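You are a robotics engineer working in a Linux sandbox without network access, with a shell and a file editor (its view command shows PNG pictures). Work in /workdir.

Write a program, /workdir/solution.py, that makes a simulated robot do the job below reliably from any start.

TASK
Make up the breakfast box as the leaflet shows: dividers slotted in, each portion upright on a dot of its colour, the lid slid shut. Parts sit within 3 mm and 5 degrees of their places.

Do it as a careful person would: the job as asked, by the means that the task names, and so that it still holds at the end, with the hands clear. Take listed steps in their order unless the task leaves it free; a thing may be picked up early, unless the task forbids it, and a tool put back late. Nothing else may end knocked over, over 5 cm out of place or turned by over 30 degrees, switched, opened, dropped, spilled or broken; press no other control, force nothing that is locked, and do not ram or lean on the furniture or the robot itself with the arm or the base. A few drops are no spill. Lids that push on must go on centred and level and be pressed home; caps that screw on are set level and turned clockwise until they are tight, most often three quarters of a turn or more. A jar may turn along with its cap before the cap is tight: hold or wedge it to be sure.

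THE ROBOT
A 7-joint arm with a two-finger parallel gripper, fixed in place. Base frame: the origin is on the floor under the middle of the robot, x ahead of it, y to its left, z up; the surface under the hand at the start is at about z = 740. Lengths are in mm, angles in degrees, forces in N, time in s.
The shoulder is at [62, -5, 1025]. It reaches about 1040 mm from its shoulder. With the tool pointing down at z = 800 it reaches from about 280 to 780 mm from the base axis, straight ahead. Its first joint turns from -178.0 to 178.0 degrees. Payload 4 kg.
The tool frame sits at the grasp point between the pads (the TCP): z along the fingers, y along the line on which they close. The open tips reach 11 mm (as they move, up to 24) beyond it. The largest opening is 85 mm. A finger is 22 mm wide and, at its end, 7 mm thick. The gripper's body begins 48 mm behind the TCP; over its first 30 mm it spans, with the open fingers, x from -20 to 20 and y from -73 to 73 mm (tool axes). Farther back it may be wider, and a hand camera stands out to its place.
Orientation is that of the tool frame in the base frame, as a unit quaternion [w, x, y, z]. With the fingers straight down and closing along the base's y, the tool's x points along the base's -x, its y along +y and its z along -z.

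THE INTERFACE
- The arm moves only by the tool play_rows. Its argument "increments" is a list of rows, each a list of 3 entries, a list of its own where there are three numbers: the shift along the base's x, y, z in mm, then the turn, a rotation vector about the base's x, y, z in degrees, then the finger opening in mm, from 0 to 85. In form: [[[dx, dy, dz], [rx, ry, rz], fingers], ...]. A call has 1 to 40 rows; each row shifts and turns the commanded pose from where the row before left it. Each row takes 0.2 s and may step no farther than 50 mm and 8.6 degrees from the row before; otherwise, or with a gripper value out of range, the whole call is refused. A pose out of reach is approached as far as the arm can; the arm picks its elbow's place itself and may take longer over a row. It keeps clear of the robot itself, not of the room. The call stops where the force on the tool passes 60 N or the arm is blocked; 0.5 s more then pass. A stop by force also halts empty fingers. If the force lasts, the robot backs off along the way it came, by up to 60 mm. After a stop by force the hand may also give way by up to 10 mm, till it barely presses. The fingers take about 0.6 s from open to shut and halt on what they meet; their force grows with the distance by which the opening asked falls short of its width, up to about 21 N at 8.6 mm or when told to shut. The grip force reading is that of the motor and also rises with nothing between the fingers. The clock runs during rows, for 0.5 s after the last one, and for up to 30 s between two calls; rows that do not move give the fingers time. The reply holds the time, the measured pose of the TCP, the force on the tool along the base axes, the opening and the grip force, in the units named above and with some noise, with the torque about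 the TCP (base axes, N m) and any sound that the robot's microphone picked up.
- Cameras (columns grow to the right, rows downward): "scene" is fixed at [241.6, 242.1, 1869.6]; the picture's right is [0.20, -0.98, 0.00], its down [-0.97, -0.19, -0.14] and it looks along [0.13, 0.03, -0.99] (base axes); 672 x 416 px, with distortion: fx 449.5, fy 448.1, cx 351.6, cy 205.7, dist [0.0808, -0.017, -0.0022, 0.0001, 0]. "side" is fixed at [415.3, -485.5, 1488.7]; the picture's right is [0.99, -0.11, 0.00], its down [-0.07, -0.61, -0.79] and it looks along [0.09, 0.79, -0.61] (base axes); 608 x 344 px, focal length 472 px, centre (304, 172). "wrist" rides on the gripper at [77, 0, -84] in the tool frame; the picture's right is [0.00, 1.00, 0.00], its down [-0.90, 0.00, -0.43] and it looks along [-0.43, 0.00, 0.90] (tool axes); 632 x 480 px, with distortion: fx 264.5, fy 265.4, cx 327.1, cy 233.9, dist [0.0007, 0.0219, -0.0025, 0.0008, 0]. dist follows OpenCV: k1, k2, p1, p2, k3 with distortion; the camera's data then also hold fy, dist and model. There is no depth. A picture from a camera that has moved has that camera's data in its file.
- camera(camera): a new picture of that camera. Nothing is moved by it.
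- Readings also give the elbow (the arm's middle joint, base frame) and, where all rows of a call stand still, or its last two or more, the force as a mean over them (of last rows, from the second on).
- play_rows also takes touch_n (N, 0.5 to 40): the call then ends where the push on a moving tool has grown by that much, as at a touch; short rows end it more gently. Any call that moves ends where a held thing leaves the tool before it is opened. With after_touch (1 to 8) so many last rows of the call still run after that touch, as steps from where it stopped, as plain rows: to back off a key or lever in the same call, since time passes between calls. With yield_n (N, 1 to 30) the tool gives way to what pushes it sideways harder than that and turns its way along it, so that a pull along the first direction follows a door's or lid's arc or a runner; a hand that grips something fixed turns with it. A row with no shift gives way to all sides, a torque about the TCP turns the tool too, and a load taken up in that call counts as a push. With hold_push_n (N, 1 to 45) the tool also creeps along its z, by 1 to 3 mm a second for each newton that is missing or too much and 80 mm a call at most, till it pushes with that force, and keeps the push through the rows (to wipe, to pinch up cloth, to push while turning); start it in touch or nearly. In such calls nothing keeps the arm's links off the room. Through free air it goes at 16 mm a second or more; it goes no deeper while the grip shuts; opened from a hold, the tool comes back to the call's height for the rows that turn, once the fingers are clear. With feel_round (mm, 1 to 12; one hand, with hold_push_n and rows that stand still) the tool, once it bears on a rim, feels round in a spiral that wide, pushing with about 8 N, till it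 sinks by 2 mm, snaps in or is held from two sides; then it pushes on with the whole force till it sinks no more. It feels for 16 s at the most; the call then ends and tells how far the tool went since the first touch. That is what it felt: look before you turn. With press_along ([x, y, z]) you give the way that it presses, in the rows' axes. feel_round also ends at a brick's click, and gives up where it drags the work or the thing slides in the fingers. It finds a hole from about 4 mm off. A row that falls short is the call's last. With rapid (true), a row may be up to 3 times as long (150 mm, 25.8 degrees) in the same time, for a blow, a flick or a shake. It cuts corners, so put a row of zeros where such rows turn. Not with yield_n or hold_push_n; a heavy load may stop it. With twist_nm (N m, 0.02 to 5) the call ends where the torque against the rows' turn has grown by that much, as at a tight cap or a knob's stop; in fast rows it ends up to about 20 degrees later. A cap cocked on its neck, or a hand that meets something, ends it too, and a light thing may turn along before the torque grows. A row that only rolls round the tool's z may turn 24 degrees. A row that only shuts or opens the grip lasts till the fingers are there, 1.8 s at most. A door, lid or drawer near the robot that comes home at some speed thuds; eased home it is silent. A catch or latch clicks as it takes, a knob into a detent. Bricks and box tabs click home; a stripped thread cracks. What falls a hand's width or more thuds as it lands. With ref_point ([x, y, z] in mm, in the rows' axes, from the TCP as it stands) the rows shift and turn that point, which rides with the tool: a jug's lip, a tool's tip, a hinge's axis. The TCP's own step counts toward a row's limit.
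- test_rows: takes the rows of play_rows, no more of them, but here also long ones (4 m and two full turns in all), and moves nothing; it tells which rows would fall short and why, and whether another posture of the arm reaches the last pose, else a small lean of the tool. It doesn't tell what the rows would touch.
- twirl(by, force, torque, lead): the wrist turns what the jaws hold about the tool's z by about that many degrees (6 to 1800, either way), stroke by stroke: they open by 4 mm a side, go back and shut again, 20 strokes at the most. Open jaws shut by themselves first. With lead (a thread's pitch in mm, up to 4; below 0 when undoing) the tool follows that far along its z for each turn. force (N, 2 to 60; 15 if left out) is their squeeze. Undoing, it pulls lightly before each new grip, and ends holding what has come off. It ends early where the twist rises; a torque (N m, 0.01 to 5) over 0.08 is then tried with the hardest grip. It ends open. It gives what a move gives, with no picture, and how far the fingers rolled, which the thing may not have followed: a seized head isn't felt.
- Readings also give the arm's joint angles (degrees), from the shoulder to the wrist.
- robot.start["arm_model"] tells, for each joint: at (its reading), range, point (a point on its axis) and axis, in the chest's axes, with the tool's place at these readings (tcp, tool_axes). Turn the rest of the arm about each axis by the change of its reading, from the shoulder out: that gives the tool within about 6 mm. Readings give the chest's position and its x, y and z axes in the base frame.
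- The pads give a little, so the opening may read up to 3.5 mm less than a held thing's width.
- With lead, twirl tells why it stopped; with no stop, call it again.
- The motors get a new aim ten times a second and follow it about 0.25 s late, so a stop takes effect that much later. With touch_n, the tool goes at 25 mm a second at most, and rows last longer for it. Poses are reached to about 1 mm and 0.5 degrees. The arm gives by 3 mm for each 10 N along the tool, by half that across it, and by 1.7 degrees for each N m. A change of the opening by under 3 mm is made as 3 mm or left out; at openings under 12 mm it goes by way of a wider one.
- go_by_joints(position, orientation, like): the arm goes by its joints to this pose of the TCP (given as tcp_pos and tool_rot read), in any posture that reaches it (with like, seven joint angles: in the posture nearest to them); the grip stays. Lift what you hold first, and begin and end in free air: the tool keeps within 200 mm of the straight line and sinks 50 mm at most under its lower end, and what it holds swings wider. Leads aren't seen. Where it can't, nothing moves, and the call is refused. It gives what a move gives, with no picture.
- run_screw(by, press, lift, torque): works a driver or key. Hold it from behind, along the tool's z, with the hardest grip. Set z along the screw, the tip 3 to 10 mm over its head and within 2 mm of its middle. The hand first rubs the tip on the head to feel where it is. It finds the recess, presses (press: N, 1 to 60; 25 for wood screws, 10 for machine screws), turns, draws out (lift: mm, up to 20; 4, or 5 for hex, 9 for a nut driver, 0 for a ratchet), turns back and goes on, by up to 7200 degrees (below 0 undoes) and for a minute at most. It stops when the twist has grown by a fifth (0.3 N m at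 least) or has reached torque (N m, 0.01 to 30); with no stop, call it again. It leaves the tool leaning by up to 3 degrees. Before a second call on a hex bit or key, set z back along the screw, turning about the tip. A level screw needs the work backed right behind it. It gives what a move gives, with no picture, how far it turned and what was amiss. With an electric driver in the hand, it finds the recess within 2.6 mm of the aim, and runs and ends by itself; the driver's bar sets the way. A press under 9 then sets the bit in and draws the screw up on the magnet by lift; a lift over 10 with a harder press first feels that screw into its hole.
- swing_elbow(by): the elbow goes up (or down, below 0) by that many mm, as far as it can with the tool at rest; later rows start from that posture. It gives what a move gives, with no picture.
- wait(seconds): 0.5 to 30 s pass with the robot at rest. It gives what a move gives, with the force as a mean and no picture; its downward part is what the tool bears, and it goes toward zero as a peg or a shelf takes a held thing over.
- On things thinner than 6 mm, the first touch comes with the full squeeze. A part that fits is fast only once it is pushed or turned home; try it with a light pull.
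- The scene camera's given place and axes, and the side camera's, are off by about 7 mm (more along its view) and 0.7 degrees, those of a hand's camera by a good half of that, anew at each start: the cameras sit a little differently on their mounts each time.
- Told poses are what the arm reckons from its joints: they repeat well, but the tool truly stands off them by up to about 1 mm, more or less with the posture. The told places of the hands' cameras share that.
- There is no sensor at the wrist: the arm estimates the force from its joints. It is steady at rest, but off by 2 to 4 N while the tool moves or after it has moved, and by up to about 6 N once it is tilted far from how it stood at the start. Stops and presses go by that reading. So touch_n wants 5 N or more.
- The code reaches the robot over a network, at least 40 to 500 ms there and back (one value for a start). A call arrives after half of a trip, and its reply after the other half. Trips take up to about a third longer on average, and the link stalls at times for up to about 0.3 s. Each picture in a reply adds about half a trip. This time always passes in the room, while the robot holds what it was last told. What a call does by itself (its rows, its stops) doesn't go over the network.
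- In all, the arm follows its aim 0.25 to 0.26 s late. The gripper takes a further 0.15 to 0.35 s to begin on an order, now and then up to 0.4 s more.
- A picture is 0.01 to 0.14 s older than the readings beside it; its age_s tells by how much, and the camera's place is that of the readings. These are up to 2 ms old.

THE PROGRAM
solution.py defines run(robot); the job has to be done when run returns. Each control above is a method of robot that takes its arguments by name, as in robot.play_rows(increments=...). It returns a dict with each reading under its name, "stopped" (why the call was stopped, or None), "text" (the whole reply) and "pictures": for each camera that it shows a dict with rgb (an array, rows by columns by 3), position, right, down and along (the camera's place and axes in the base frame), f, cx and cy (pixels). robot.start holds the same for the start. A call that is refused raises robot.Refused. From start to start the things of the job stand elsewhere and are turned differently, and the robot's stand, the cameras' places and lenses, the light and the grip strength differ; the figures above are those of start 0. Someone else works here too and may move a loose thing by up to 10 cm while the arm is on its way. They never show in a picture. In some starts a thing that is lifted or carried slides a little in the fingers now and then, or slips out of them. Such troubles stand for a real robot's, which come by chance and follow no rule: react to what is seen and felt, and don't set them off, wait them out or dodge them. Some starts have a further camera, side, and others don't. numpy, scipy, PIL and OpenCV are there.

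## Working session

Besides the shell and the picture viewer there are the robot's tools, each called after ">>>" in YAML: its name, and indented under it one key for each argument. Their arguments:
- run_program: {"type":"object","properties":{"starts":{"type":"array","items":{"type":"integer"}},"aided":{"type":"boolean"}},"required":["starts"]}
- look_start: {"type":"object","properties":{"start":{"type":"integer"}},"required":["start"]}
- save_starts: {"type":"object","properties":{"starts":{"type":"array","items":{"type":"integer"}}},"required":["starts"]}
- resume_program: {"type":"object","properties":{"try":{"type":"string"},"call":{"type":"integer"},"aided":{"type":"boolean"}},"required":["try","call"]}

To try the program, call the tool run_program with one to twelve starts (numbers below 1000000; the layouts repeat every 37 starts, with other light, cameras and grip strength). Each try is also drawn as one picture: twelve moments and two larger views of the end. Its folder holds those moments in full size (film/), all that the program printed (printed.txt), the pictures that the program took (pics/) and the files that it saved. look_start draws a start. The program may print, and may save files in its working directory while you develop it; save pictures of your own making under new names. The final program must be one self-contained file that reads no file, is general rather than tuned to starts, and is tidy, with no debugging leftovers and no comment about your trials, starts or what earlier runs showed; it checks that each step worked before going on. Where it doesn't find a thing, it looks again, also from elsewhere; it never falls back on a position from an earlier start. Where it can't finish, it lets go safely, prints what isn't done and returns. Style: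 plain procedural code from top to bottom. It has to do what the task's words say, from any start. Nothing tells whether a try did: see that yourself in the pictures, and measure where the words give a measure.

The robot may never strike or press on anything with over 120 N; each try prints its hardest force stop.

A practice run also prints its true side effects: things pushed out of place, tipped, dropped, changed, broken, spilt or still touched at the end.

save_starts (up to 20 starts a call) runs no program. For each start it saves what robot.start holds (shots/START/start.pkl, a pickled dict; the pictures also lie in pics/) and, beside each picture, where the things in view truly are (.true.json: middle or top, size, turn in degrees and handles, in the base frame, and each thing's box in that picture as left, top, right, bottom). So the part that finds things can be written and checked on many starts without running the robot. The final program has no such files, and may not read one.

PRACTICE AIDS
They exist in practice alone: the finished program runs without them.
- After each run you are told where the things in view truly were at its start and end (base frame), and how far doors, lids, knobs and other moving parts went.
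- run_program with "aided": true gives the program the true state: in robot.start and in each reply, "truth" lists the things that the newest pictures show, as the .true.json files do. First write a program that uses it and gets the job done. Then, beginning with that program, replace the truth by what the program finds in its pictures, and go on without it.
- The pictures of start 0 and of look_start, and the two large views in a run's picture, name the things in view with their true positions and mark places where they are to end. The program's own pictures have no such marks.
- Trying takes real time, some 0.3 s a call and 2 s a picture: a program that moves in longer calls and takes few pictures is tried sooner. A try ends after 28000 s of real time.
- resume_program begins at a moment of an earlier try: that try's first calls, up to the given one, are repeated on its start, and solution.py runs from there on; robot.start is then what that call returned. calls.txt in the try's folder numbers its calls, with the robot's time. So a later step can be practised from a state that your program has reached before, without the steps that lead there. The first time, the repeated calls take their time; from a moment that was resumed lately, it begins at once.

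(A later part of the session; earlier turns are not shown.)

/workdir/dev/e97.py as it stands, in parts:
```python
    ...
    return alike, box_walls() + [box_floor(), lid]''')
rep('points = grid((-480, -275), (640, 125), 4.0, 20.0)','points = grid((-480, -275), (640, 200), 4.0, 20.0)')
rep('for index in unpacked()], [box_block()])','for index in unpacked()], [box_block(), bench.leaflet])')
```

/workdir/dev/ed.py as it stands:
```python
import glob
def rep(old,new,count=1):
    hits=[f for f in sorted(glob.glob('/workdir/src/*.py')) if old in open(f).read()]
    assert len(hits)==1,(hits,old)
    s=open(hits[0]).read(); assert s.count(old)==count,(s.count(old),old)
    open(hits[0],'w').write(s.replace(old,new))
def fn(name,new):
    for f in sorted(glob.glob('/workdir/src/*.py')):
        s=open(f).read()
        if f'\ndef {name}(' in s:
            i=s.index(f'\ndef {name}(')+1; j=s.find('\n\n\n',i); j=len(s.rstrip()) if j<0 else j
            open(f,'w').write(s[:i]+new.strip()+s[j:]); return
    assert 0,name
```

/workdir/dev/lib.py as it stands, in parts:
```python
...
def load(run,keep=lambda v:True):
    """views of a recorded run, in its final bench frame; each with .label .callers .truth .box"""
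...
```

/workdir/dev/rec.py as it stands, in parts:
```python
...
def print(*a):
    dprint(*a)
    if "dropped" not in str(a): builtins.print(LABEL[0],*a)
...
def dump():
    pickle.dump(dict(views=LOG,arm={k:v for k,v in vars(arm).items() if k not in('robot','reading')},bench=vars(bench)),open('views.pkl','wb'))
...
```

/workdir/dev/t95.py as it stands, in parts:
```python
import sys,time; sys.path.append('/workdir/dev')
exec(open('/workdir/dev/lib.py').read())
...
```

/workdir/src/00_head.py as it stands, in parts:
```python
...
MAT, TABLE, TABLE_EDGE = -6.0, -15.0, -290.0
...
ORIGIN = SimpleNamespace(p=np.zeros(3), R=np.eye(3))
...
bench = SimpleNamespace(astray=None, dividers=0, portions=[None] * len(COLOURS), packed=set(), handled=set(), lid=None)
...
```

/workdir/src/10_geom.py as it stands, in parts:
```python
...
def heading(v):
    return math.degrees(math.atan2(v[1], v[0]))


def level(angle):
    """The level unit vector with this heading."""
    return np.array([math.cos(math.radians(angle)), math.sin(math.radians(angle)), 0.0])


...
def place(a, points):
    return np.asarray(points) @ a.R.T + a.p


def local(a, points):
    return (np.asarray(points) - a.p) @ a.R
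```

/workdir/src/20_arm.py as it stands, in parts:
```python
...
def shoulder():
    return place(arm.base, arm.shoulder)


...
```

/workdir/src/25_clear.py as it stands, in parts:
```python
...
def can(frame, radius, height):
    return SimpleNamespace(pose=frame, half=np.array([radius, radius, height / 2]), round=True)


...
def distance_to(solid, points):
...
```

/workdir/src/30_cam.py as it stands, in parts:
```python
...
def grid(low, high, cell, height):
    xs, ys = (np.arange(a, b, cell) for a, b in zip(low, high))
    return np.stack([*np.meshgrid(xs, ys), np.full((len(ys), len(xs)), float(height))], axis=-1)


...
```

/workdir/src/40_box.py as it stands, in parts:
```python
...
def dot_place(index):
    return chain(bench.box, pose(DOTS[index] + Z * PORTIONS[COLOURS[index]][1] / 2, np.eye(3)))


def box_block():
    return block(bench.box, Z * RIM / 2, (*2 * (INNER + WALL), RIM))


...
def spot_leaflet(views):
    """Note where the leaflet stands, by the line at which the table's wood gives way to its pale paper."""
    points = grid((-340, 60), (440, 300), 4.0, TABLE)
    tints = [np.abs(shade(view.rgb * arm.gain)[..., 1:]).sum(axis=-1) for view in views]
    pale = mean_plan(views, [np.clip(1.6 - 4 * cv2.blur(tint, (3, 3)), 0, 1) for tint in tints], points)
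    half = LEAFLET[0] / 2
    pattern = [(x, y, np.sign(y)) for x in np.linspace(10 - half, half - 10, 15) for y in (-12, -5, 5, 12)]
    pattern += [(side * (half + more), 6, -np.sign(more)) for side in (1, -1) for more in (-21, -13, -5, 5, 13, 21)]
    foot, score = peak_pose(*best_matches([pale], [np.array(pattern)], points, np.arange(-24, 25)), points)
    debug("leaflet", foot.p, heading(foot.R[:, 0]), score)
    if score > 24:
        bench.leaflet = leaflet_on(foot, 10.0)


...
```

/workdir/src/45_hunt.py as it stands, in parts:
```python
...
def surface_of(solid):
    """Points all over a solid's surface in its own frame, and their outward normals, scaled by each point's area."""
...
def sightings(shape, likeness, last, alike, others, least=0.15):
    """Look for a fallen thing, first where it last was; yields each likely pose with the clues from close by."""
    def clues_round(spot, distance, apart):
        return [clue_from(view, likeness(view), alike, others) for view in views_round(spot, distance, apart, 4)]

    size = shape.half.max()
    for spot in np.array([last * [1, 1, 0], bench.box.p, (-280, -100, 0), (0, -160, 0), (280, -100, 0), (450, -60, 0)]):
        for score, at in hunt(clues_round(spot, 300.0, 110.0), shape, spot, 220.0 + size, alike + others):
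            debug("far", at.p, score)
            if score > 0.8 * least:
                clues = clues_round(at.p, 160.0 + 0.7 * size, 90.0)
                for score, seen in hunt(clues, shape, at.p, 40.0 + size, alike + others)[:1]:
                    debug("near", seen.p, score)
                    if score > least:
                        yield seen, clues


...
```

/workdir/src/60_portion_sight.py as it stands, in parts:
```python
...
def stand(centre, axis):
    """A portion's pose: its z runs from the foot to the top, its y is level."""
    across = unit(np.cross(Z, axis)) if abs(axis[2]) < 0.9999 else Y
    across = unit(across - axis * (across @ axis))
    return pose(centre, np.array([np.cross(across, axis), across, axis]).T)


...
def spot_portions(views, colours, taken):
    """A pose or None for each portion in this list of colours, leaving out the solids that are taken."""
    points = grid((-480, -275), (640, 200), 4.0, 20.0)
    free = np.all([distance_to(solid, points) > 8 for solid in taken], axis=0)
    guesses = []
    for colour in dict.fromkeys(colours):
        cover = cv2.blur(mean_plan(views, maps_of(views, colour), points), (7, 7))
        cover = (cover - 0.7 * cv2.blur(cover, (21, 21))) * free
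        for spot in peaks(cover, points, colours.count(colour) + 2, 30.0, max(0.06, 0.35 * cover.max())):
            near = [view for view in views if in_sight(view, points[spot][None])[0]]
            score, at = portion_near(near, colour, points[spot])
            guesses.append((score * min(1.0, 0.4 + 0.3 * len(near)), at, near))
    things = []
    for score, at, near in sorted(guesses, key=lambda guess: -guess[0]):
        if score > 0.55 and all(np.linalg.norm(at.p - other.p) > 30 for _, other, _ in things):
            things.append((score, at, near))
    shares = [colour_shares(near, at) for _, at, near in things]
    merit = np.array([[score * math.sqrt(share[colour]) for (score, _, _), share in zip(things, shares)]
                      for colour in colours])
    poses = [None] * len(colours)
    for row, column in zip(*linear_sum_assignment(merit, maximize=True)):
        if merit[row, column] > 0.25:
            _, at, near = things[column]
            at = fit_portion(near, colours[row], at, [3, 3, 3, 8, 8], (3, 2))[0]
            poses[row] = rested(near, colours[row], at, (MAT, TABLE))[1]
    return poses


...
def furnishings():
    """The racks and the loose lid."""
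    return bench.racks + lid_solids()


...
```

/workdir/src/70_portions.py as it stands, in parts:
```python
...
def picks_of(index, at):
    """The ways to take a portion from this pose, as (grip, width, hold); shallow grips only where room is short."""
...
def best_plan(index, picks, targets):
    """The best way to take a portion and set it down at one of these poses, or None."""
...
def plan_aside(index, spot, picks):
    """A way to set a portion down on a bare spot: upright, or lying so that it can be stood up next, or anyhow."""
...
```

```bash
cd /workdir && cat > dev/e98.py <<'EOF'
import sys,re,glob; sys.path.append('/workdir/dev')
from ed import *
rep('points = grid((-480, -275), (640, 200), 4.0, 20.0)','points = grid((-480, -275), (640, 125), 4.0, 20.0)')
rep('''    for spot in np.array([last * [1, 1, 0], bench.box.p, (-280, -100, 0), (0, -160, 0), (280, -100, 0), (450, -60, 0)]):''',
'''    elsewhere = [(-280, -100, 0), (0, -160, 0), (280, -100, 0), (310, 130, 0), (450, -60, 0)]
    for spot in np.array([last * [1, 1, 0], bench.box.p, *elsewhere]):''')
rep('if score > 24:','if score > 22:')
EOF
python3 dev/e98.py; cat > dev/t96.py <<'EOF'
import sys,time; sys.path.append('/workdir/dev')
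exec(open('/workdir/dev/lib.py').read())
def debug(*a): pass
rng=np.random.default_rng(int(sys.argv[1])); out=[]
for r in sys.argv[2:]:
    V=[v for v in load(r,lambda v:v.label=='cali') if v.rgb is not None]
    spot_leaflet(V[-6:]); bench.box=ORIGIN; bench.packed=set(range(6)); bench.lid=getattr(bench,'lid_home',None) or bench.loose_lid
    n=0
    while n<45:
        x,y=rng.uniform((-250,-280),(640,240))
        if -400<x<440 and -200<y<50: continue
        g=MAT if (-410<x<455 and -265<y<80) else TABLE
        up=rng.random()<0.15
        at=stand([x,y,g+22],Z) if up else stand([x,y,g+18.5],level(rng.uniform(0,360)))
        bench.portions=[None]*10; bench.portions[6]=at
        pts=place(at,surface_of(can(at,18.5,44))[0])
        if min(distance_to(s,pts).min() for s in [box_block(),bench.leaflet]+furnishings())<0 or local(bench.leaflet.pose,at.p)[1]>0 and abs(local(bench.leaflet.pose,at.p)[0])<230: continue
        n+=1
        picks=picks_of(6,at)
        ok=0 if not picks else 2 if (best_plan(6,picks,[dot_place(6)]) or plan_aside(6,np.array([310.,-100,MAT]),picks)) else 1
        out.append((x,y,heading(at.R[:,2]),up,ok,np.linalg.norm((at.p-shoulder())[:2]),r))
pickle.dump(out,open(f'/tmp/mc{sys.argv[1]}.pkl','wb'))
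EOF
cat > dev/t97.py <<'EOF'
import pickle,cv2,numpy as np
out=sum((pickle.load(open(f'/tmp/mc{k}.pkl','rb')) for k in (0,1)),[])
im=np.full((560,940,3),255,np.uint8); P=lambda x,y:(int(x+280),int(260-y))
cv2.rectangle(im,P(-166,70),P(166,-70),(0,0,0)); cv2.rectangle(im,P(-410,80),P(455,-265),(200,150,100))
for x,y,h,up,ok,d,r in out:
    c=[(0,0,255),(0,160,255),(0,170,0)][ok]; v=8*np.array([np.cos(np.radians(h)),np.sin(np.radians(h))])
    if up: cv2.circle(im,P(x,y),4,c,1)
    else: cv2.line(im,P(x-v[0],y-v[1]),P(x+v[0],y+v[1]),c,2)
cv2.imwrite('/workdir/v/a.png',im); print(np.bincount([o[4] for o in out]))
EOF
export OMP_NUM_THREADS=1; time (python3 dev/t96.py 0 062_start10{19..27} &  python3 dev/t96.py 1 062_start1028 056_start10{11..18}; wait); python3 dev/t97.py
```

```text
[238   0 572]
real	4m29.680s
user	8m32.679s
sys	0m0.609s
```

View /workdir/v/a.png

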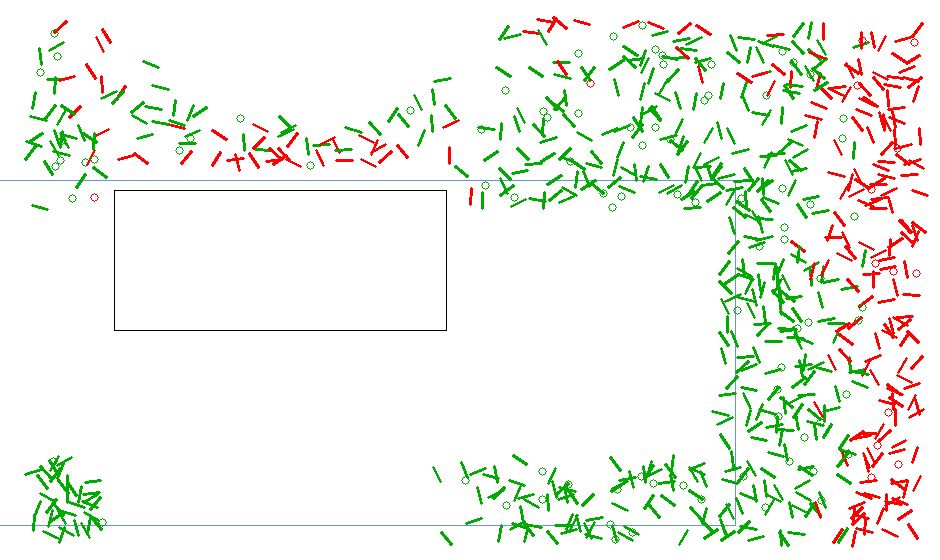

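```bash
cd /workdir && ls src && wc -l src/*.py && grep -n "def picks_of" -A75 src/*.py | head -150
```

```text
00_head.py
10_geom.py
20_arm.py
25_clear.py
30_cam.py
40_box.py
45_hunt.py
50_dividers.py
55_fallen.py
60_portion_sight.py
70_portions.py
80_lid.py
90_run.py
    83 src/00_head.py
    66 src/10_geom.py
   220 src/20_arm.py
    66 src/25_clear.py
   291 src/30_cam.py
   229 src/40_box.py
   154 src/45_hunt.py
   266 src/50_dividers.py
   226 src/55_fallen.py
   340 src/60_portion_sight.py
   337 src/70_portions.py
   281 src/80_lid.py
    32 src/90_run.py
  2591 total
src/70_portions.py:43:def picks_of(index, at):
src/70_portions.py-44-    """The ways to take a portion from this pose, as (grip, width, hold); shallow grips only where room is short."""
src/70_portions.py-45-    colour, solids = COLOURS[index], obstacles(index)
src/70_portions.py-46-    height = PORTIONS[colour][1]
src/70_portions.py-47-    tight = [(depth, offsets, 2.5, 0.45) for offsets in ((0,), (-13, -7, 7, 13)) for depth in (9.0, 2.0, -3.0)]
src/70_portions.py-48-    picks = []
src/70_portions.py-49-    for depth, offsets, slack, skew in [(9.0, (0.0,), 5.0, 0.2)] + tight * (not on_bare_ground(at)):
src/70_portions.py-50-        for grip, width in portion_grips(colour, depth, offsets):
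src/70_portions.py-51-            hold = best_hold(colour, at, grip, width + (5.0 if width == height else slack), solids, skew=skew)
src/70_portions.py-52-            picks += [(grip, width, hold)] * bool(hold)
src/70_portions.py-53-        if any(hold.room > 0.7 for _, _, hold in picks):
src/70_portions.py-54-            break
src/70_portions.py-55-    return picks
src/70_portions.py-56-
src/70_portions.py-57-
src/70_portions.py-58-def best_plan(index, picks, targets):
src/70_portions.py-59-    """The best way to take a portion and set it down at one of these poses, or None."""
src/70_portions.py-60-    solids, plans = obstacles(index), []
src/70_portions.py-61-    for target, (grip, width, pick) in itertools.product(targets, picks):
src/70_portions.py-62-        put = best_hold(COLOURS[index], target, grip, width + RELEASE, solids)
src/70_portions.py-63-        if put:
src/70_portions.py-64-            plans.append(SimpleNamespace(index=index, pick=pick, width=width, target=target,
src/70_portions.py-65-                                         merit=pick.merit + 2 * put.merit))
src/70_portions.py-66-    return max(plans, key=lambda plan: plan.merit, default=None)
src/70_portions.py-67-
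src/70_portions.py-68-
src/70_portions.py-69-def free_spots():
src/70_portions.py-70-    """Bare places on the mat, first those on the portions' side of the box."""
src/70_portions.py-71-    for x, y in ((310, -100), (-280, -150)):
src/70_portions.py-72-        views = [look_at((x + more, y, 0), 330.0, 90.0, 20.0) for more in (-40, 40)]
src/70_portions.py-73-        points = grid((x - 150, y - 170), (x + 170, y + 190), 4.0, MAT)
src/70_portions.py-74-        bare = np.max([np.prod(plan_view(view, colour_maps(view)["mat"], points), axis=0) for view in views], axis=0)
src/70_portions.py-75-        bare = np.pad(np.uint8(cv2.blur(bare, (3, 3)) > 0.4), 1)
src/70_portions.py-76-        room = 4.0 * cv2.distanceTransform(bare, cv2.DIST_L2, 5)[1:-1, 1:-1]
src/70_portions.py-77-        for solid in obstacles(None):
src/70_portions.py-78-            room = np.minimum(room, distance_to(solid, points + Z * 20))
src/70_portions.py-79-        for spot in peaks(room, points, 3, 50.0, 52.0):
src/70_portions.py-80-            yield points[spot]
src/70_portions.py-81-
src/70_portions.py-82-
src/70_portions.py-83-def plan_aside(index, spot, picks):
src/70_portions.py-84-    """A way to set a portion down on a bare spot: upright, or lying so that it can be stood up next, or anyhow."""
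src/70_portions.py-85-    colour = COLOURS[index]
src/70_portions.py-86-    radius, height = PORTIONS[colour]
src/70_portions.py-87-    plan = best_plan(index, picks, [stand(spot + Z * height / 2, Z)])
src/70_portions.py-88-    if plan:
src/70_portions.py-89-        return plan
src/70_portions.py-90-    lying = [stand(spot + Z * radius, level(angle)) for angle in range(0, 360, 20)]
src/70_portions.py-91-    slanted = [(grip, width) for grip, width in portion_grips(colour) if 0.6 < -grip.R[2, 2] < 0.72]
src/70_portions.py-92-    handy = [at for at in lying
src/70_portions.py-93-             if any(best_hold(colour, at, grip, width + 16, obstacles(index)) for grip, width in slanted)]
src/70_portions.py-94-    return (best_plan(index, picks[::2], handy) or best_plan(index, picks, handy)
src/70_portions.py-95-            or best_plan(index, picks[::2], lying) or best_plan(index, picks, [stand(spot + Z * height / 2, -Z)]))
src/70_portions.py-96-
src/70_portions.py-97-
src/70_portions.py-98-def plan_move(index):
src/70_portions.py-99-    """The next move for a portion: to its dot if it is due, else aside and upright, else a neighbour away; or None."""
src/70_portions.py-100-    here = bench.portions[index]
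src/70_portions.py-101-    picks = picks_of(index, here)
src/70_portions.py-102-    plan = best_plan(index, picks, [dot_place(index)] * (index == unpacked()[0]))
src/70_portions.py-103-    if plan:
src/70_portions.py-104-        return plan
src/70_portions.py-105-    others = [other for other in unpacked() if other > index and bench.portions[other] and not in_box(here)
src/70_portions.py-106-              and np.linalg.norm(bench.portions[other].p - here.p) < 90]
src/70_portions.py-107-    for mover in [index] + sorted(others, key=lambda other: np.linalg.norm(bench.portions[other].p - here.p)):
src/70_portions.py-108-        picks = picks if mover == index else picks_of(mover, bench.portions[mover])
src/70_portions.py-109-        for spot in free_spots() if picks else ():
src/70_portions.py-110-            plan = plan_aside(mover, spot, picks)
src/70_portions.py-111-            if plan:
src/70_portions.py-112-                return plan
src/70_portions.py-113-    return None
src/70_portions.py-114-
src/70_portions.py-115-
src/70_portions.py-116-def tips_at(point, yaw, opening):
src/70_portions.py-117-    """The tool with its fingertips down to this point, leaning outward no more than the arm's reach asks for."""
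src/70_portions.py-118-    turns = [turn(lean * level(outward_yaw(point) - 90)) @ tool_down(yaw) for lean in range(0, 26, 5)]
```

```bash
cd /workdir && cat final.py && cat build.sh && cat src/00_head.py src/10_geom.py src/20_arm.py src/25_clear.py
```

```text
import glob,re,ast,builtins,sys
text=''.join(open(f).read() for f in sorted(glob.glob('src/*.py')))
out=[]
for line in text.split('\n'):
    s=line.strip()
    if re.match(r'debug\w*\(',s) or re.match(r'if .*: debug\w*\(',s) or s.startswith('debug_set') or s=='old = bench.box':
        continue
    out.append(line)
text='\n'.join(out).rstrip()+'\n'
assert 'debug' not in text
open('solution.py','w').write(text)
tree=ast.parse(text)
names=[n.id for n in ast.walk(tree) if isinstance(n,ast.Name) and isinstance(n.ctx,ast.Load)]
for n in tree.body:
    if isinstance(n,ast.FunctionDef):
        if n.name not in names and n.name!='run': print('unused function',n.name)
        loads={m.id for m in ast.walk(n) if isinstance(m,ast.Name) and isinstance(m.ctx,ast.Load)}
        stores={m.id for m in ast.walk(n) if isinstance(m,ast.Name) and isinstance(m.ctx,ast.Store)}|{a.arg for a in n.args.args}
        for u in stores-loads-{'_'}: print('unused',n.name,u)
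    if isinstance(n,ast.Assign):
        for m in ast.walk(n):
            if isinstance(m,ast.Name) and isinstance(m.ctx,ast.Store) and m.id not in names: print('unused global',m.id)
defined={m.id for m in ast.walk(tree) if isinstance(m,ast.Name) and isinstance(m.ctx,ast.Store)}|{m.name for m in ast.walk(tree) if isinstance(m,(ast.FunctionDef,ast.ClassDef,ast.ExceptHandler))}|{m.arg for m in ast.walk(tree) if isinstance(m,ast.arg)}|{(m.asname or m.name) for m in ast.walk(tree) if isinstance(m,ast.alias)}
print('undefined',set(names)-defined-set(dir(builtins)))
print('lines',len(out),'long',[(i+1,len(l)) for i,l in enumerate(out) if len(l)>120])
#!/bin/sh
# concatenates the source parts (and optionally a dev file that overrides run) into solution.py
cd /workdir; cat src/*.py $@ > solution.py; python3 -m py_compile solution.py
"""Make up the breakfast box: dividers, back row, front row, sliding lid.

Lengths are in mm and angles in degrees. Once the box is found, all poses are
in the bench frame: the origin is in the middle of the box's floor as it first
stood, x runs along the box toward the end where the lid goes in, y toward the
back row, z up.
"""
import functools
import itertools
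import math
from types import SimpleNamespace

import cv2
import numpy as np
from scipy.ndimage import gaussian_filter1d, map_coordinates
from scipy.optimize import least_squares, linear_sum_assignment, linprog
from scipy.signal import find_peaks
from scipy.spatial.transform import Rotation

# The box and its parts.
FLOOR_IN_BASE = 755.2
MAT, TABLE, TABLE_EDGE = -6.0, -15.0, -290.0
PITCH, DOT_RADIUS = 64.0, 19.0
INNER, WALL = np.array([158.0, 62.0]), 8.0
RIM, SILL = 61.5, 51.5
LONG, SHORT, THICK, HIGH = 315.0, 123.0, 4.0, 34.0
LONG_RACK, SHORT_RACK, RACK_HEIGHT = np.array([180.0, 28.0]), np.array([80.0, 166.0]), 14.0
LID, HANDLE = np.array([324.0, 131.0, 5.0]), np.array([48.0, 15.0, 18.0])
GROOVE, LID_PLAY, LID_SHUT = 52.0, 0.8, 4.0
MOUTH = INNER[0] + WALL
LEAFLET, LEAFLET_LEAN = np.array([426.0, 310.0]), 25.0

# The dots in the leaflet's order: the back row, then the front row.
COLOURS = ["red", "orange", "purple", "brown", "yellow",
           "green", "black", "white", "white", "pink"]
DOTS = np.array([[(i - 2) * PITCH, side * PITCH / 2, 0.0]
                 for side in (1, -1) for i in range(5)])

# How each dot differs from the wood around it, in lightness, redness and yellowness.
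DOT_SHADES = {"red": (-0.38, 0.5, -0.05), "orange": (-0.21, 0.14, 0.3), "purple": (-0.39, 0.09, -0.48),
              "brown": (-0.41, 0.08, -0.11), "yellow": (-0.03, 0.0, 0.3), "green": (-0.44, -0.52, -0.23),
              "black": (-0.85, -0.12, -0.35), "white": (0.32, -0.15, -0.39), "pink": (0.09, 0.13, -0.27)}

# Each surface's palest and deepest tone, against white and the picture's middle lightness.
TONES = {"red": ((0.15, 0.35, 0.13), (-0.7, 1.25, 0.63)), "orange": ((0.3, 0.38, 0.52), (-0.35, 0.66, 1.6)),
         "purple": ((0.1, 0.12, -0.12), (-0.6, 0.5, -0.45)), "brown": ((-0.1, 0.16, 0.16), (-0.75, 0.35, 0.46)),
         "yellow": ((0.35, 0.09, 0.52), (-0.1, 0.15, 1.35)), "green": ((0.1, -0.2, 0.05), (-0.55, -0.6, 0.15)),
         "black": ((-0.1, -0.02, -0.04), (-1.4, 0.03, 0.02)), "white": ((0.75, -0.02, -0.04), (0.2, -0.04, -0.06)),
         "pink": ((0.5, 0.24, -0.02), (-0.1, 0.39, 0.02)), "mat": ((0.05, -0.13, -0.21), (-0.3, -0.21, -0.33)),
         "wood": ((0.35, 0.11, 0.25), (-0.1, 0.18, 0.4), (0.45, 0.12, 0.38), (-0.5, 0.27, 0.75))}

# The portions: radius and height by colour. Those in JARS have a white label and a rounded foot.
PORTIONS = {"red": (19.0, 46.0), "orange": (19.0, 46.0), "purple": (19.0, 46.0), "brown": (19.0, 46.0),
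            "yellow": (18.5, 46.0), "green": (18.5, 44.0), "black": (18.5, 44.0),
            "white": (18.5, 40.0), "pink": (18.5, 40.0)}
JARS = ("red", "orange", "purple", "brown")
ROUNDING = {True: (1.5, 4.0), False: (0.5, 0.5)}
LABEL_EDGES = (-14.0, 2.8)
RELEASE = 3.5
ASTRIDE = 28.5
PLAIN = 0.024

# The arm.
UPPER_ARM, FOREARM, WRIST_TO_TCP = 420.8, 314.3, 309.5
TRAVEL = 124.0
# Sections of a finger: how far behind the tip, how thick from the pad's face, half the width.
FINGER = ([(back, 7.3, 11.0) for back in np.arange(0, 37, 3.5)]
          + [(back, 13.5, 7.0) for back in np.arange(6.5, 39, 3.5)]
          + [(40, 17.0, 13), (45, 24.5, 14), (50, 29.0, 14), (55, 33.7, 14), (63, 33.7, 18), (71, 33.7, 20)])
# Spheres round the gripper's body, its camera and the wrist: x, y, z and radius in the tool frame.
BODY = np.array([(0, -20, -68, 24), (0, 20, -68, 24), (0, 0, -105, 44), (0, 0, -140, 48), (0, 0, -190, 52),
                 (0, 0, -250, 60), (0, 0, -310, 72), (72, 0, -98, 32), (45, 0, -125, 30)], float)
X, Y, Z = np.eye(3)
ORIGIN = SimpleNamespace(p=np.zeros(3), R=np.eye(3))

arm = SimpleNamespace()
bench = SimpleNamespace(astray=None, dividers=0, portions=[None] * len(COLOURS), packed=set(), handled=set(), lid=None)


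class Trouble(Exception):
    """A step that could not be done."""


# ---------------------------------------------------------------- geometry

def turn(vector):
    return Rotation.from_rotvec(vector, degrees=True).as_matrix()


def turn_of(R):
    return Rotation.from_matrix(R).as_rotvec(degrees=True)


def unit(v):
    return v / np.maximum(np.linalg.norm(v, axis=-1, keepdims=True), 1e-9)


def wrap(angle, period=360.0):
    return (angle + period / 2) % period - period / 2


def heading(v):
    return math.degrees(math.atan2(v[1], v[0]))


def level(angle):
    """The level unit vector with this heading."""
    return np.array([math.cos(math.radians(angle)), math.sin(math.radians(angle)), 0.0])


def angle_between(a, b):
    return math.degrees(math.atan2(np.linalg.norm(np.cross(a, b)), np.dot(a, b)))


def tool_down(yaw, tilt=0.0):
    """Fingers down, the camera toward yaw; a positive tilt points them that way too."""
    return turn(Z * yaw) @ np.diag([1.0, -1.0, -1.0]) @ turn(Y * tilt)


def pose(p, R):
    return SimpleNamespace(p=np.array(p, float), R=np.array(R, float))


def chain(a, b):
    """Pose b, given in the frame of pose a, in a's own frame of reference."""
    return pose(a.p + a.R @ b.p, a.R @ b.R)


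def inverse(a):
    return pose(-a.p @ a.R, a.R.T)


def shifted(a, shift):
    return pose(a.p + shift, a.R)


def nudged(a, x):
    """Pose a, shifted by x[:3] and turned by x[3:6] in its own axes."""
    return chain(a, pose(x[:3], turn(x[3:6])))


def place(a, points):
    return np.asarray(points) @ a.R.T + a.p


def local(a, points):
    return (np.asarray(points) - a.p) @ a.R


# --------------------------------------------------------------------- arm

def start_arm(robot):
    model = robot.start["arm_model"]
    arm.robot = robot
    arm.base = ORIGIN
    arm.shoulder = np.array(robot.start["chest position"]) + [*model["point"][0][:2], model["point"][1][2]]
    arm.opening = 85.0
    arm.camera_error = np.zeros(6)
    arm.gain = np.ones(3, np.float32)
    arm.mounts = []
    arm.held = None
    arm.shunned = []
    note(robot.start)
    arm.aim = arm.at
    note_mount(robot.start["pictures"]["wrist"])


def note(reply):
    w, x, y, z = reply["tool_rot"]
    arm.reading = reply
    arm.at = chain(arm.base, pose(reply["tcp_pos"], Rotation.from_quat([x, y, z, w]).as_matrix()))
    arm.width = reply["gripper_width"]
    arm.force = arm.base.R @ reply["force"]


def use_frame(frame):
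    """Reckon all poses from now on in this frame, which is given in the present one."""
    back = inverse(frame)
    arm.base, arm.aim, arm.at = (chain(back, a) for a in (arm.base, arm.aim, arm.at))


def shoulder():
    return place(arm.base, arm.shoulder)


def raised_arm(tool):
    """The upper arm and the forearm as vectors, with the elbow at its highest; None if out of reach."""
    span = tool.p - WRIST_TO_TCP * tool.R[:, 2] - shoulder()
    length = np.linalg.norm(span)
    if length > UPPER_ARM + FOREARM - 1 or math.hypot(*span[:2]) < 240:
        return None
    along = span / length
    foot = (UPPER_ARM ** 2 - FOREARM ** 2 + length ** 2) / (2 * length)
    upper = foot * along + math.sqrt(UPPER_ARM ** 2 - foot ** 2) * unit(Z - along * along[2])
    return upper, span - upper


def reach_margin(tool, least_bend=2.0, most_elbow=135.0):
    """Degrees left to the nearest limit of elbow and wrist with the elbow up; below 0 if out of reach.

    The wrist has to stay bent downward: where it passes through straight, it flips.
    """
    z, links = tool.R[:, 2], raised_arm(tool)
    if links is None:
        return -90.0
    upper, fore = links
    elbow, wrist = angle_between(upper, fore), angle_between(fore, z)
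    roll = angle_between(np.cross(z, np.cross(fore, z)), tool.R[:, 0])
    bend = math.degrees(math.atan2(np.cross(fore, z) @ unit(np.cross(upper, fore)), fore @ z))
    return min(elbow - 28, most_elbow - elbow, wrist - 20, 108 - wrist, 150 - roll, bend - least_bend)


def swing_and_yaw(tool, roll=0.0):
    """The tool's lean and its yaw, the yaw unwrapped so that the last joint lies near roll."""
    z = tool.R[:, 2]
    swing = unit(np.cross(-Z, z)) * angle_between(-Z, z)
    ahead = heading(arm.base.R[:, 0])
    outward = ahead + wrap(heading(tool.p - WRIST_TO_TCP * z - shoulder()) - ahead)
    return swing, outward + roll + wrap(heading(turn(-swing) @ tool.R[:, 0]) - outward - roll)


def play(rows, **options):
    """Play rows of (shift, turn, opening); returns why they were stopped, or None."""
    for first in range(0, len(rows), 40):
        batch = rows[first:first + 40]
        note(arm.robot.play_rows(
            increments=[[(s @ arm.base.R).tolist(), (t @ arm.base.R).tolist(), min(float(g), 85.0)]
                        for s, t, g in batch],
            **options))
        for shift, rotation, arm.opening in batch:
            arm.aim = pose(arm.aim.p + shift, turn(rotation) @ arm.aim.R)
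        stopped, error = arm.reading["stopped"], chain(inverse(arm.aim), arm.at)
        debug_lag(error)
        if np.linalg.norm(error.p) > 7 + 0.6 * np.linalg.norm(arm.force) or np.linalg.norm(turn_of(error.R)) > 5:
            stopped = stopped or "it fell short"
        if stopped:
            arm.aim = arm.at
        if arm.held and ("left the tool" in (stopped or "") or arm.width < arm.held.width - 5):
            name, arm.held = arm.held.name, None
            raise Trouble(f"the {name} slipped out of the fingers")
        if stopped:
            return stopped
    return None


def rows_to(goal, start, opening, step, swivel):
    roll = arm.reading["joint angles"][6]
    swing0, yaw0 = swing_and_yaw(start, roll if start is arm.aim else 0.0)
    swing1, yaw1 = swing_and_yaw(goal)
    count = max(1, math.ceil(np.linalg.norm(goal.p - start.p) / step),
                math.ceil((abs(yaw1 - yaw0) + np.linalg.norm(swing1 - swing0)) / swivel))
    path = [turn(swing0 + (swing1 - swing0) * k) @ tool_down(yaw0 + (yaw1 - yaw0) * k)
            for k in np.linspace(0, 1, count + 1)]
    return [((goal.p - start.p) / count, turn_of(b @ a.T), opening) for a, b in zip(path, path[1:])]


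def move(*goals, opening=None, step=40.0, swivel=8.0, **options):
    """Move the tool through these poses along straight lines; returns why it was stopped, or None."""
    opening = arm.opening if opening is None else opening
    rows = []
    for start, goal in zip((arm.aim, *goals), goals):
        rows += rows_to(goal, start, opening, step, swivel)
    return play(rows, **options)


def raise_elbow():
    """Keep the elbow up, away from the furniture."""
    links = raised_arm(arm.aim)
    if links:
        sag = (shoulder() + links[0] - place(arm.base, arm.reading["elbow"]))[2]
        if sag > 12:
            note(arm.robot.swing_elbow(by=float(sag)))


def unwind():
    """High over the table, take up the usual posture again: elbow up, wrist bent down and not rolled."""
    move(shifted(arm.aim, Z * max(0.0, 200 - arm.aim.p[2])), step=20.0)
    ahead = heading(np.array([150.0, -120.0, 0.0]) - shoulder())
    tool = pose(shoulder() * [1, 1, 0] + 540 * level(ahead) + Z * 300, tool_down(ahead, 15.0))
    move(pose(tool.p, tool_down(heading(arm.aim.R[:, 0]))))
    raise_elbow()
    told = chain(inverse(arm.base), tool)
    x, y, z, w = Rotation.from_matrix(told.R).as_quat()
    note(arm.robot.go_by_joints(position=told.p.tolist(), orientation=[w, x, y, z],
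                                like=[heading(told.p - arm.shoulder), 10, 0, 95, 0, 60, 0]))
    arm.aim = arm.at


def travel(goal, opening=None):
    """Go up, across and down to a pose, and get there in the usual posture."""
    for again in (True, False):
        height = max(TRAVEL, min(arm.aim.p[2], goal.p[2]))
        way = [shifted(a, Z * (height - a.p[2])) for a in (arm.aim, goal) if a.p[2] < height - 1]
        if np.linalg.norm(goal.p - arm.aim.p) < 12:
            way = []
        stopped = move(*way, goal, opening=opening)
        if not stopped and arm.reading["joint angles"][5] > 0:
            return raise_elbow()
        debug("unwind", stopped, arm.reading["joint angles"])
        if again:
            unwind()
    arm.shunned.append((goal, 70.0))
    raise Trouble(f"the arm did not get where it should: {stopped or 'its wrist flipped'}")


def set_fingers(opening):
    still = np.zeros(3)
    return play([(still, still, opening)] * 2)


def settle():
    """Let the arm come to rest; unless it presses on something, bring the reckoned aim toward the measured pose."""
    note(arm.robot.wait(seconds=0.5))
    error = chain(inverse(arm.aim), arm.at)
    if np.linalg.norm(arm.force) < 7:
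        arm.aim = nudged(arm.aim, 0.3 * np.r_[error.p, turn_of(error.R)])


def lower(goal, height, force, way=Z):
    """Come down to a pose, at last against this way and feeling for a touch; True if kept from it."""
    near = shifted(goal, way * height)
    stopped = (move(shifted(near, Z * max(0.0, (arm.aim.p - near.p)[2])), near, step=15.0)
               or move(goal, step=4.0, touch_n=force))
    return bool(stopped) and (arm.at.p - goal.p) @ way > 2.0


def reach_down(tool, height, name, way=Z):
    """Come down to take a thing; a pose at which the fingers meet something is not tried again."""
    if lower(tool, height, 8.0, way):
        arm.shunned.append((tool, 10.0))
        raise Trouble(f"the fingers met something beside the {name}")


def grasp(name, solid, width, opening):
    """Shut the fingers on a thing of this width; solid is its shape in the tool's frame."""
    set_fingers(opening)
    if not width - 6 < arm.width < width + 4.5:
        raise Trouble(f"the {name} was missed")
    arm.held = SimpleNamespace(name=name, width=arm.width, origin=arm.aim, **vars(solid))


def release(gap):
    """Open the fingers by this much and draw them up."""
    opening, arm.held = arm.held.width + gap, None
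    set_fingers(opening)
    move(shifted(arm.aim, Z * 40), step=6.0)


def free_hand():
    """Put a held thing back where it was taken, and bring the hand up and open."""
    if arm.held:
        origin = arm.held.origin
        travel(shifted(origin, Z * 70))
        lower(origin, 35.0, 10.0)
        release(6.0)
    move(shifted(arm.aim, Z * max(0.0, TRAVEL - arm.aim.p[2])), step=15.0)
    set_fingers(85.0)


def tool_for(at):
    """The tool's pose that brings the held thing to this pose."""
    return chain(at, inverse(arm.held.pose))


def tip_reach(opening):
    """How far the fingertips stand out beyond the TCP."""
    return float(np.interp(opening, [0, 20, 40, 60, 85], [23.6, 23.7, 22.0, 18.7, 10.7]))


# --------------------------------------------------------------- clearance

def block(frame, centre, size):
    return SimpleNamespace(pose=chain(frame, pose(centre, np.eye(3))), half=np.array(size) / 2, round=False)


def can(frame, radius, height):
    return SimpleNamespace(pose=frame, half=np.array([radius, radius, height / 2]), round=True)


def held_solids(tool):
    """What the hand holds, with the tool at this pose."""
    if arm.held is None:
        return []
    return [SimpleNamespace(pose=chain(tool, arm.held.pose), half=arm.held.half, round=arm.held.round)]


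def distance_to(solid, points):
    inside = local(solid.pose, points)
    if solid.round:
        beyond = np.stack([np.hypot(inside[..., 0], inside[..., 1]), np.abs(inside[..., 2])], -1) - solid.half[1:]
    else:
        beyond = np.abs(inside) - solid.half
    return np.linalg.norm(np.maximum(beyond, 0), axis=-1) + np.minimum(beyond.max(axis=-1), 0)


def relief_under(points, solids):
    """For points at the level of the box's floor, the height of the mat or of the upright solid that is there."""
    return np.max([np.where(distance_to(solid, points + Z * solid.pose.p[2]) < 1, solid.pose.p[2] + solid.half[2], MAT)
                   for solid in solids], axis=0)


@functools.lru_cache(maxsize=None)
def hand_spheres(opening):
    tip = tip_reach(opening)
    fingers = [(x, side * (opening / 2 + out), tip - back, 0.0) for back, thick, half in FINGER
               for side in (1, -1) for out in np.linspace(0, thick, 5 if back < 7 else 2)
               for x in np.linspace(-half, half, 7 if back < 7 else 5)]
    return np.vstack([fingers, BODY])


def clearance(tool, opening, solids, ground=MAT):
    """The least gap between the hand and these solids, the leaflet, the ground, the walls, the cabinet or the shelf."""
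    spheres = hand_spheres(opening)
    points, radii = place(tool, spheres[:, :3]), spheres[:, 3]
    x, y, z = points.T
    gaps = [z - np.where(radii > 0, MAT + 20, ground), x + 520.0, 300.0 - y,
            np.hypot(np.maximum(560.0 - x, 0), np.maximum(195.0 - z, 0)),
            np.hypot(np.maximum(170.0 - y, 0), np.maximum(430.0 - z, 0))]
    gaps += [distance_to(solid, points) for solid in solids + [bench.leaflet]]
    return float(np.min(np.min(gaps, axis=0) - radii))


def shunned(tool):
    """Whether a pose is much like one that has failed in this step."""
    return any(np.linalg.norm(tool.p - failed.p) + np.linalg.norm(turn_of(tool.R @ failed.R.T)) / 2 < radius
               for failed, radius in arm.shunned)


def reachable(tool):
    """Whether the arm can take this pose and also go straight up from it to travel."""
    above = shifted(tool, Z * max(0.0, TRAVEL - tool.p[2]))
    return (min(reach_margin(tool), reach_margin(above)) > 0 and clearance(above, 85.0, []) > 5
            and not shunned(tool) and not shunned(above))
```

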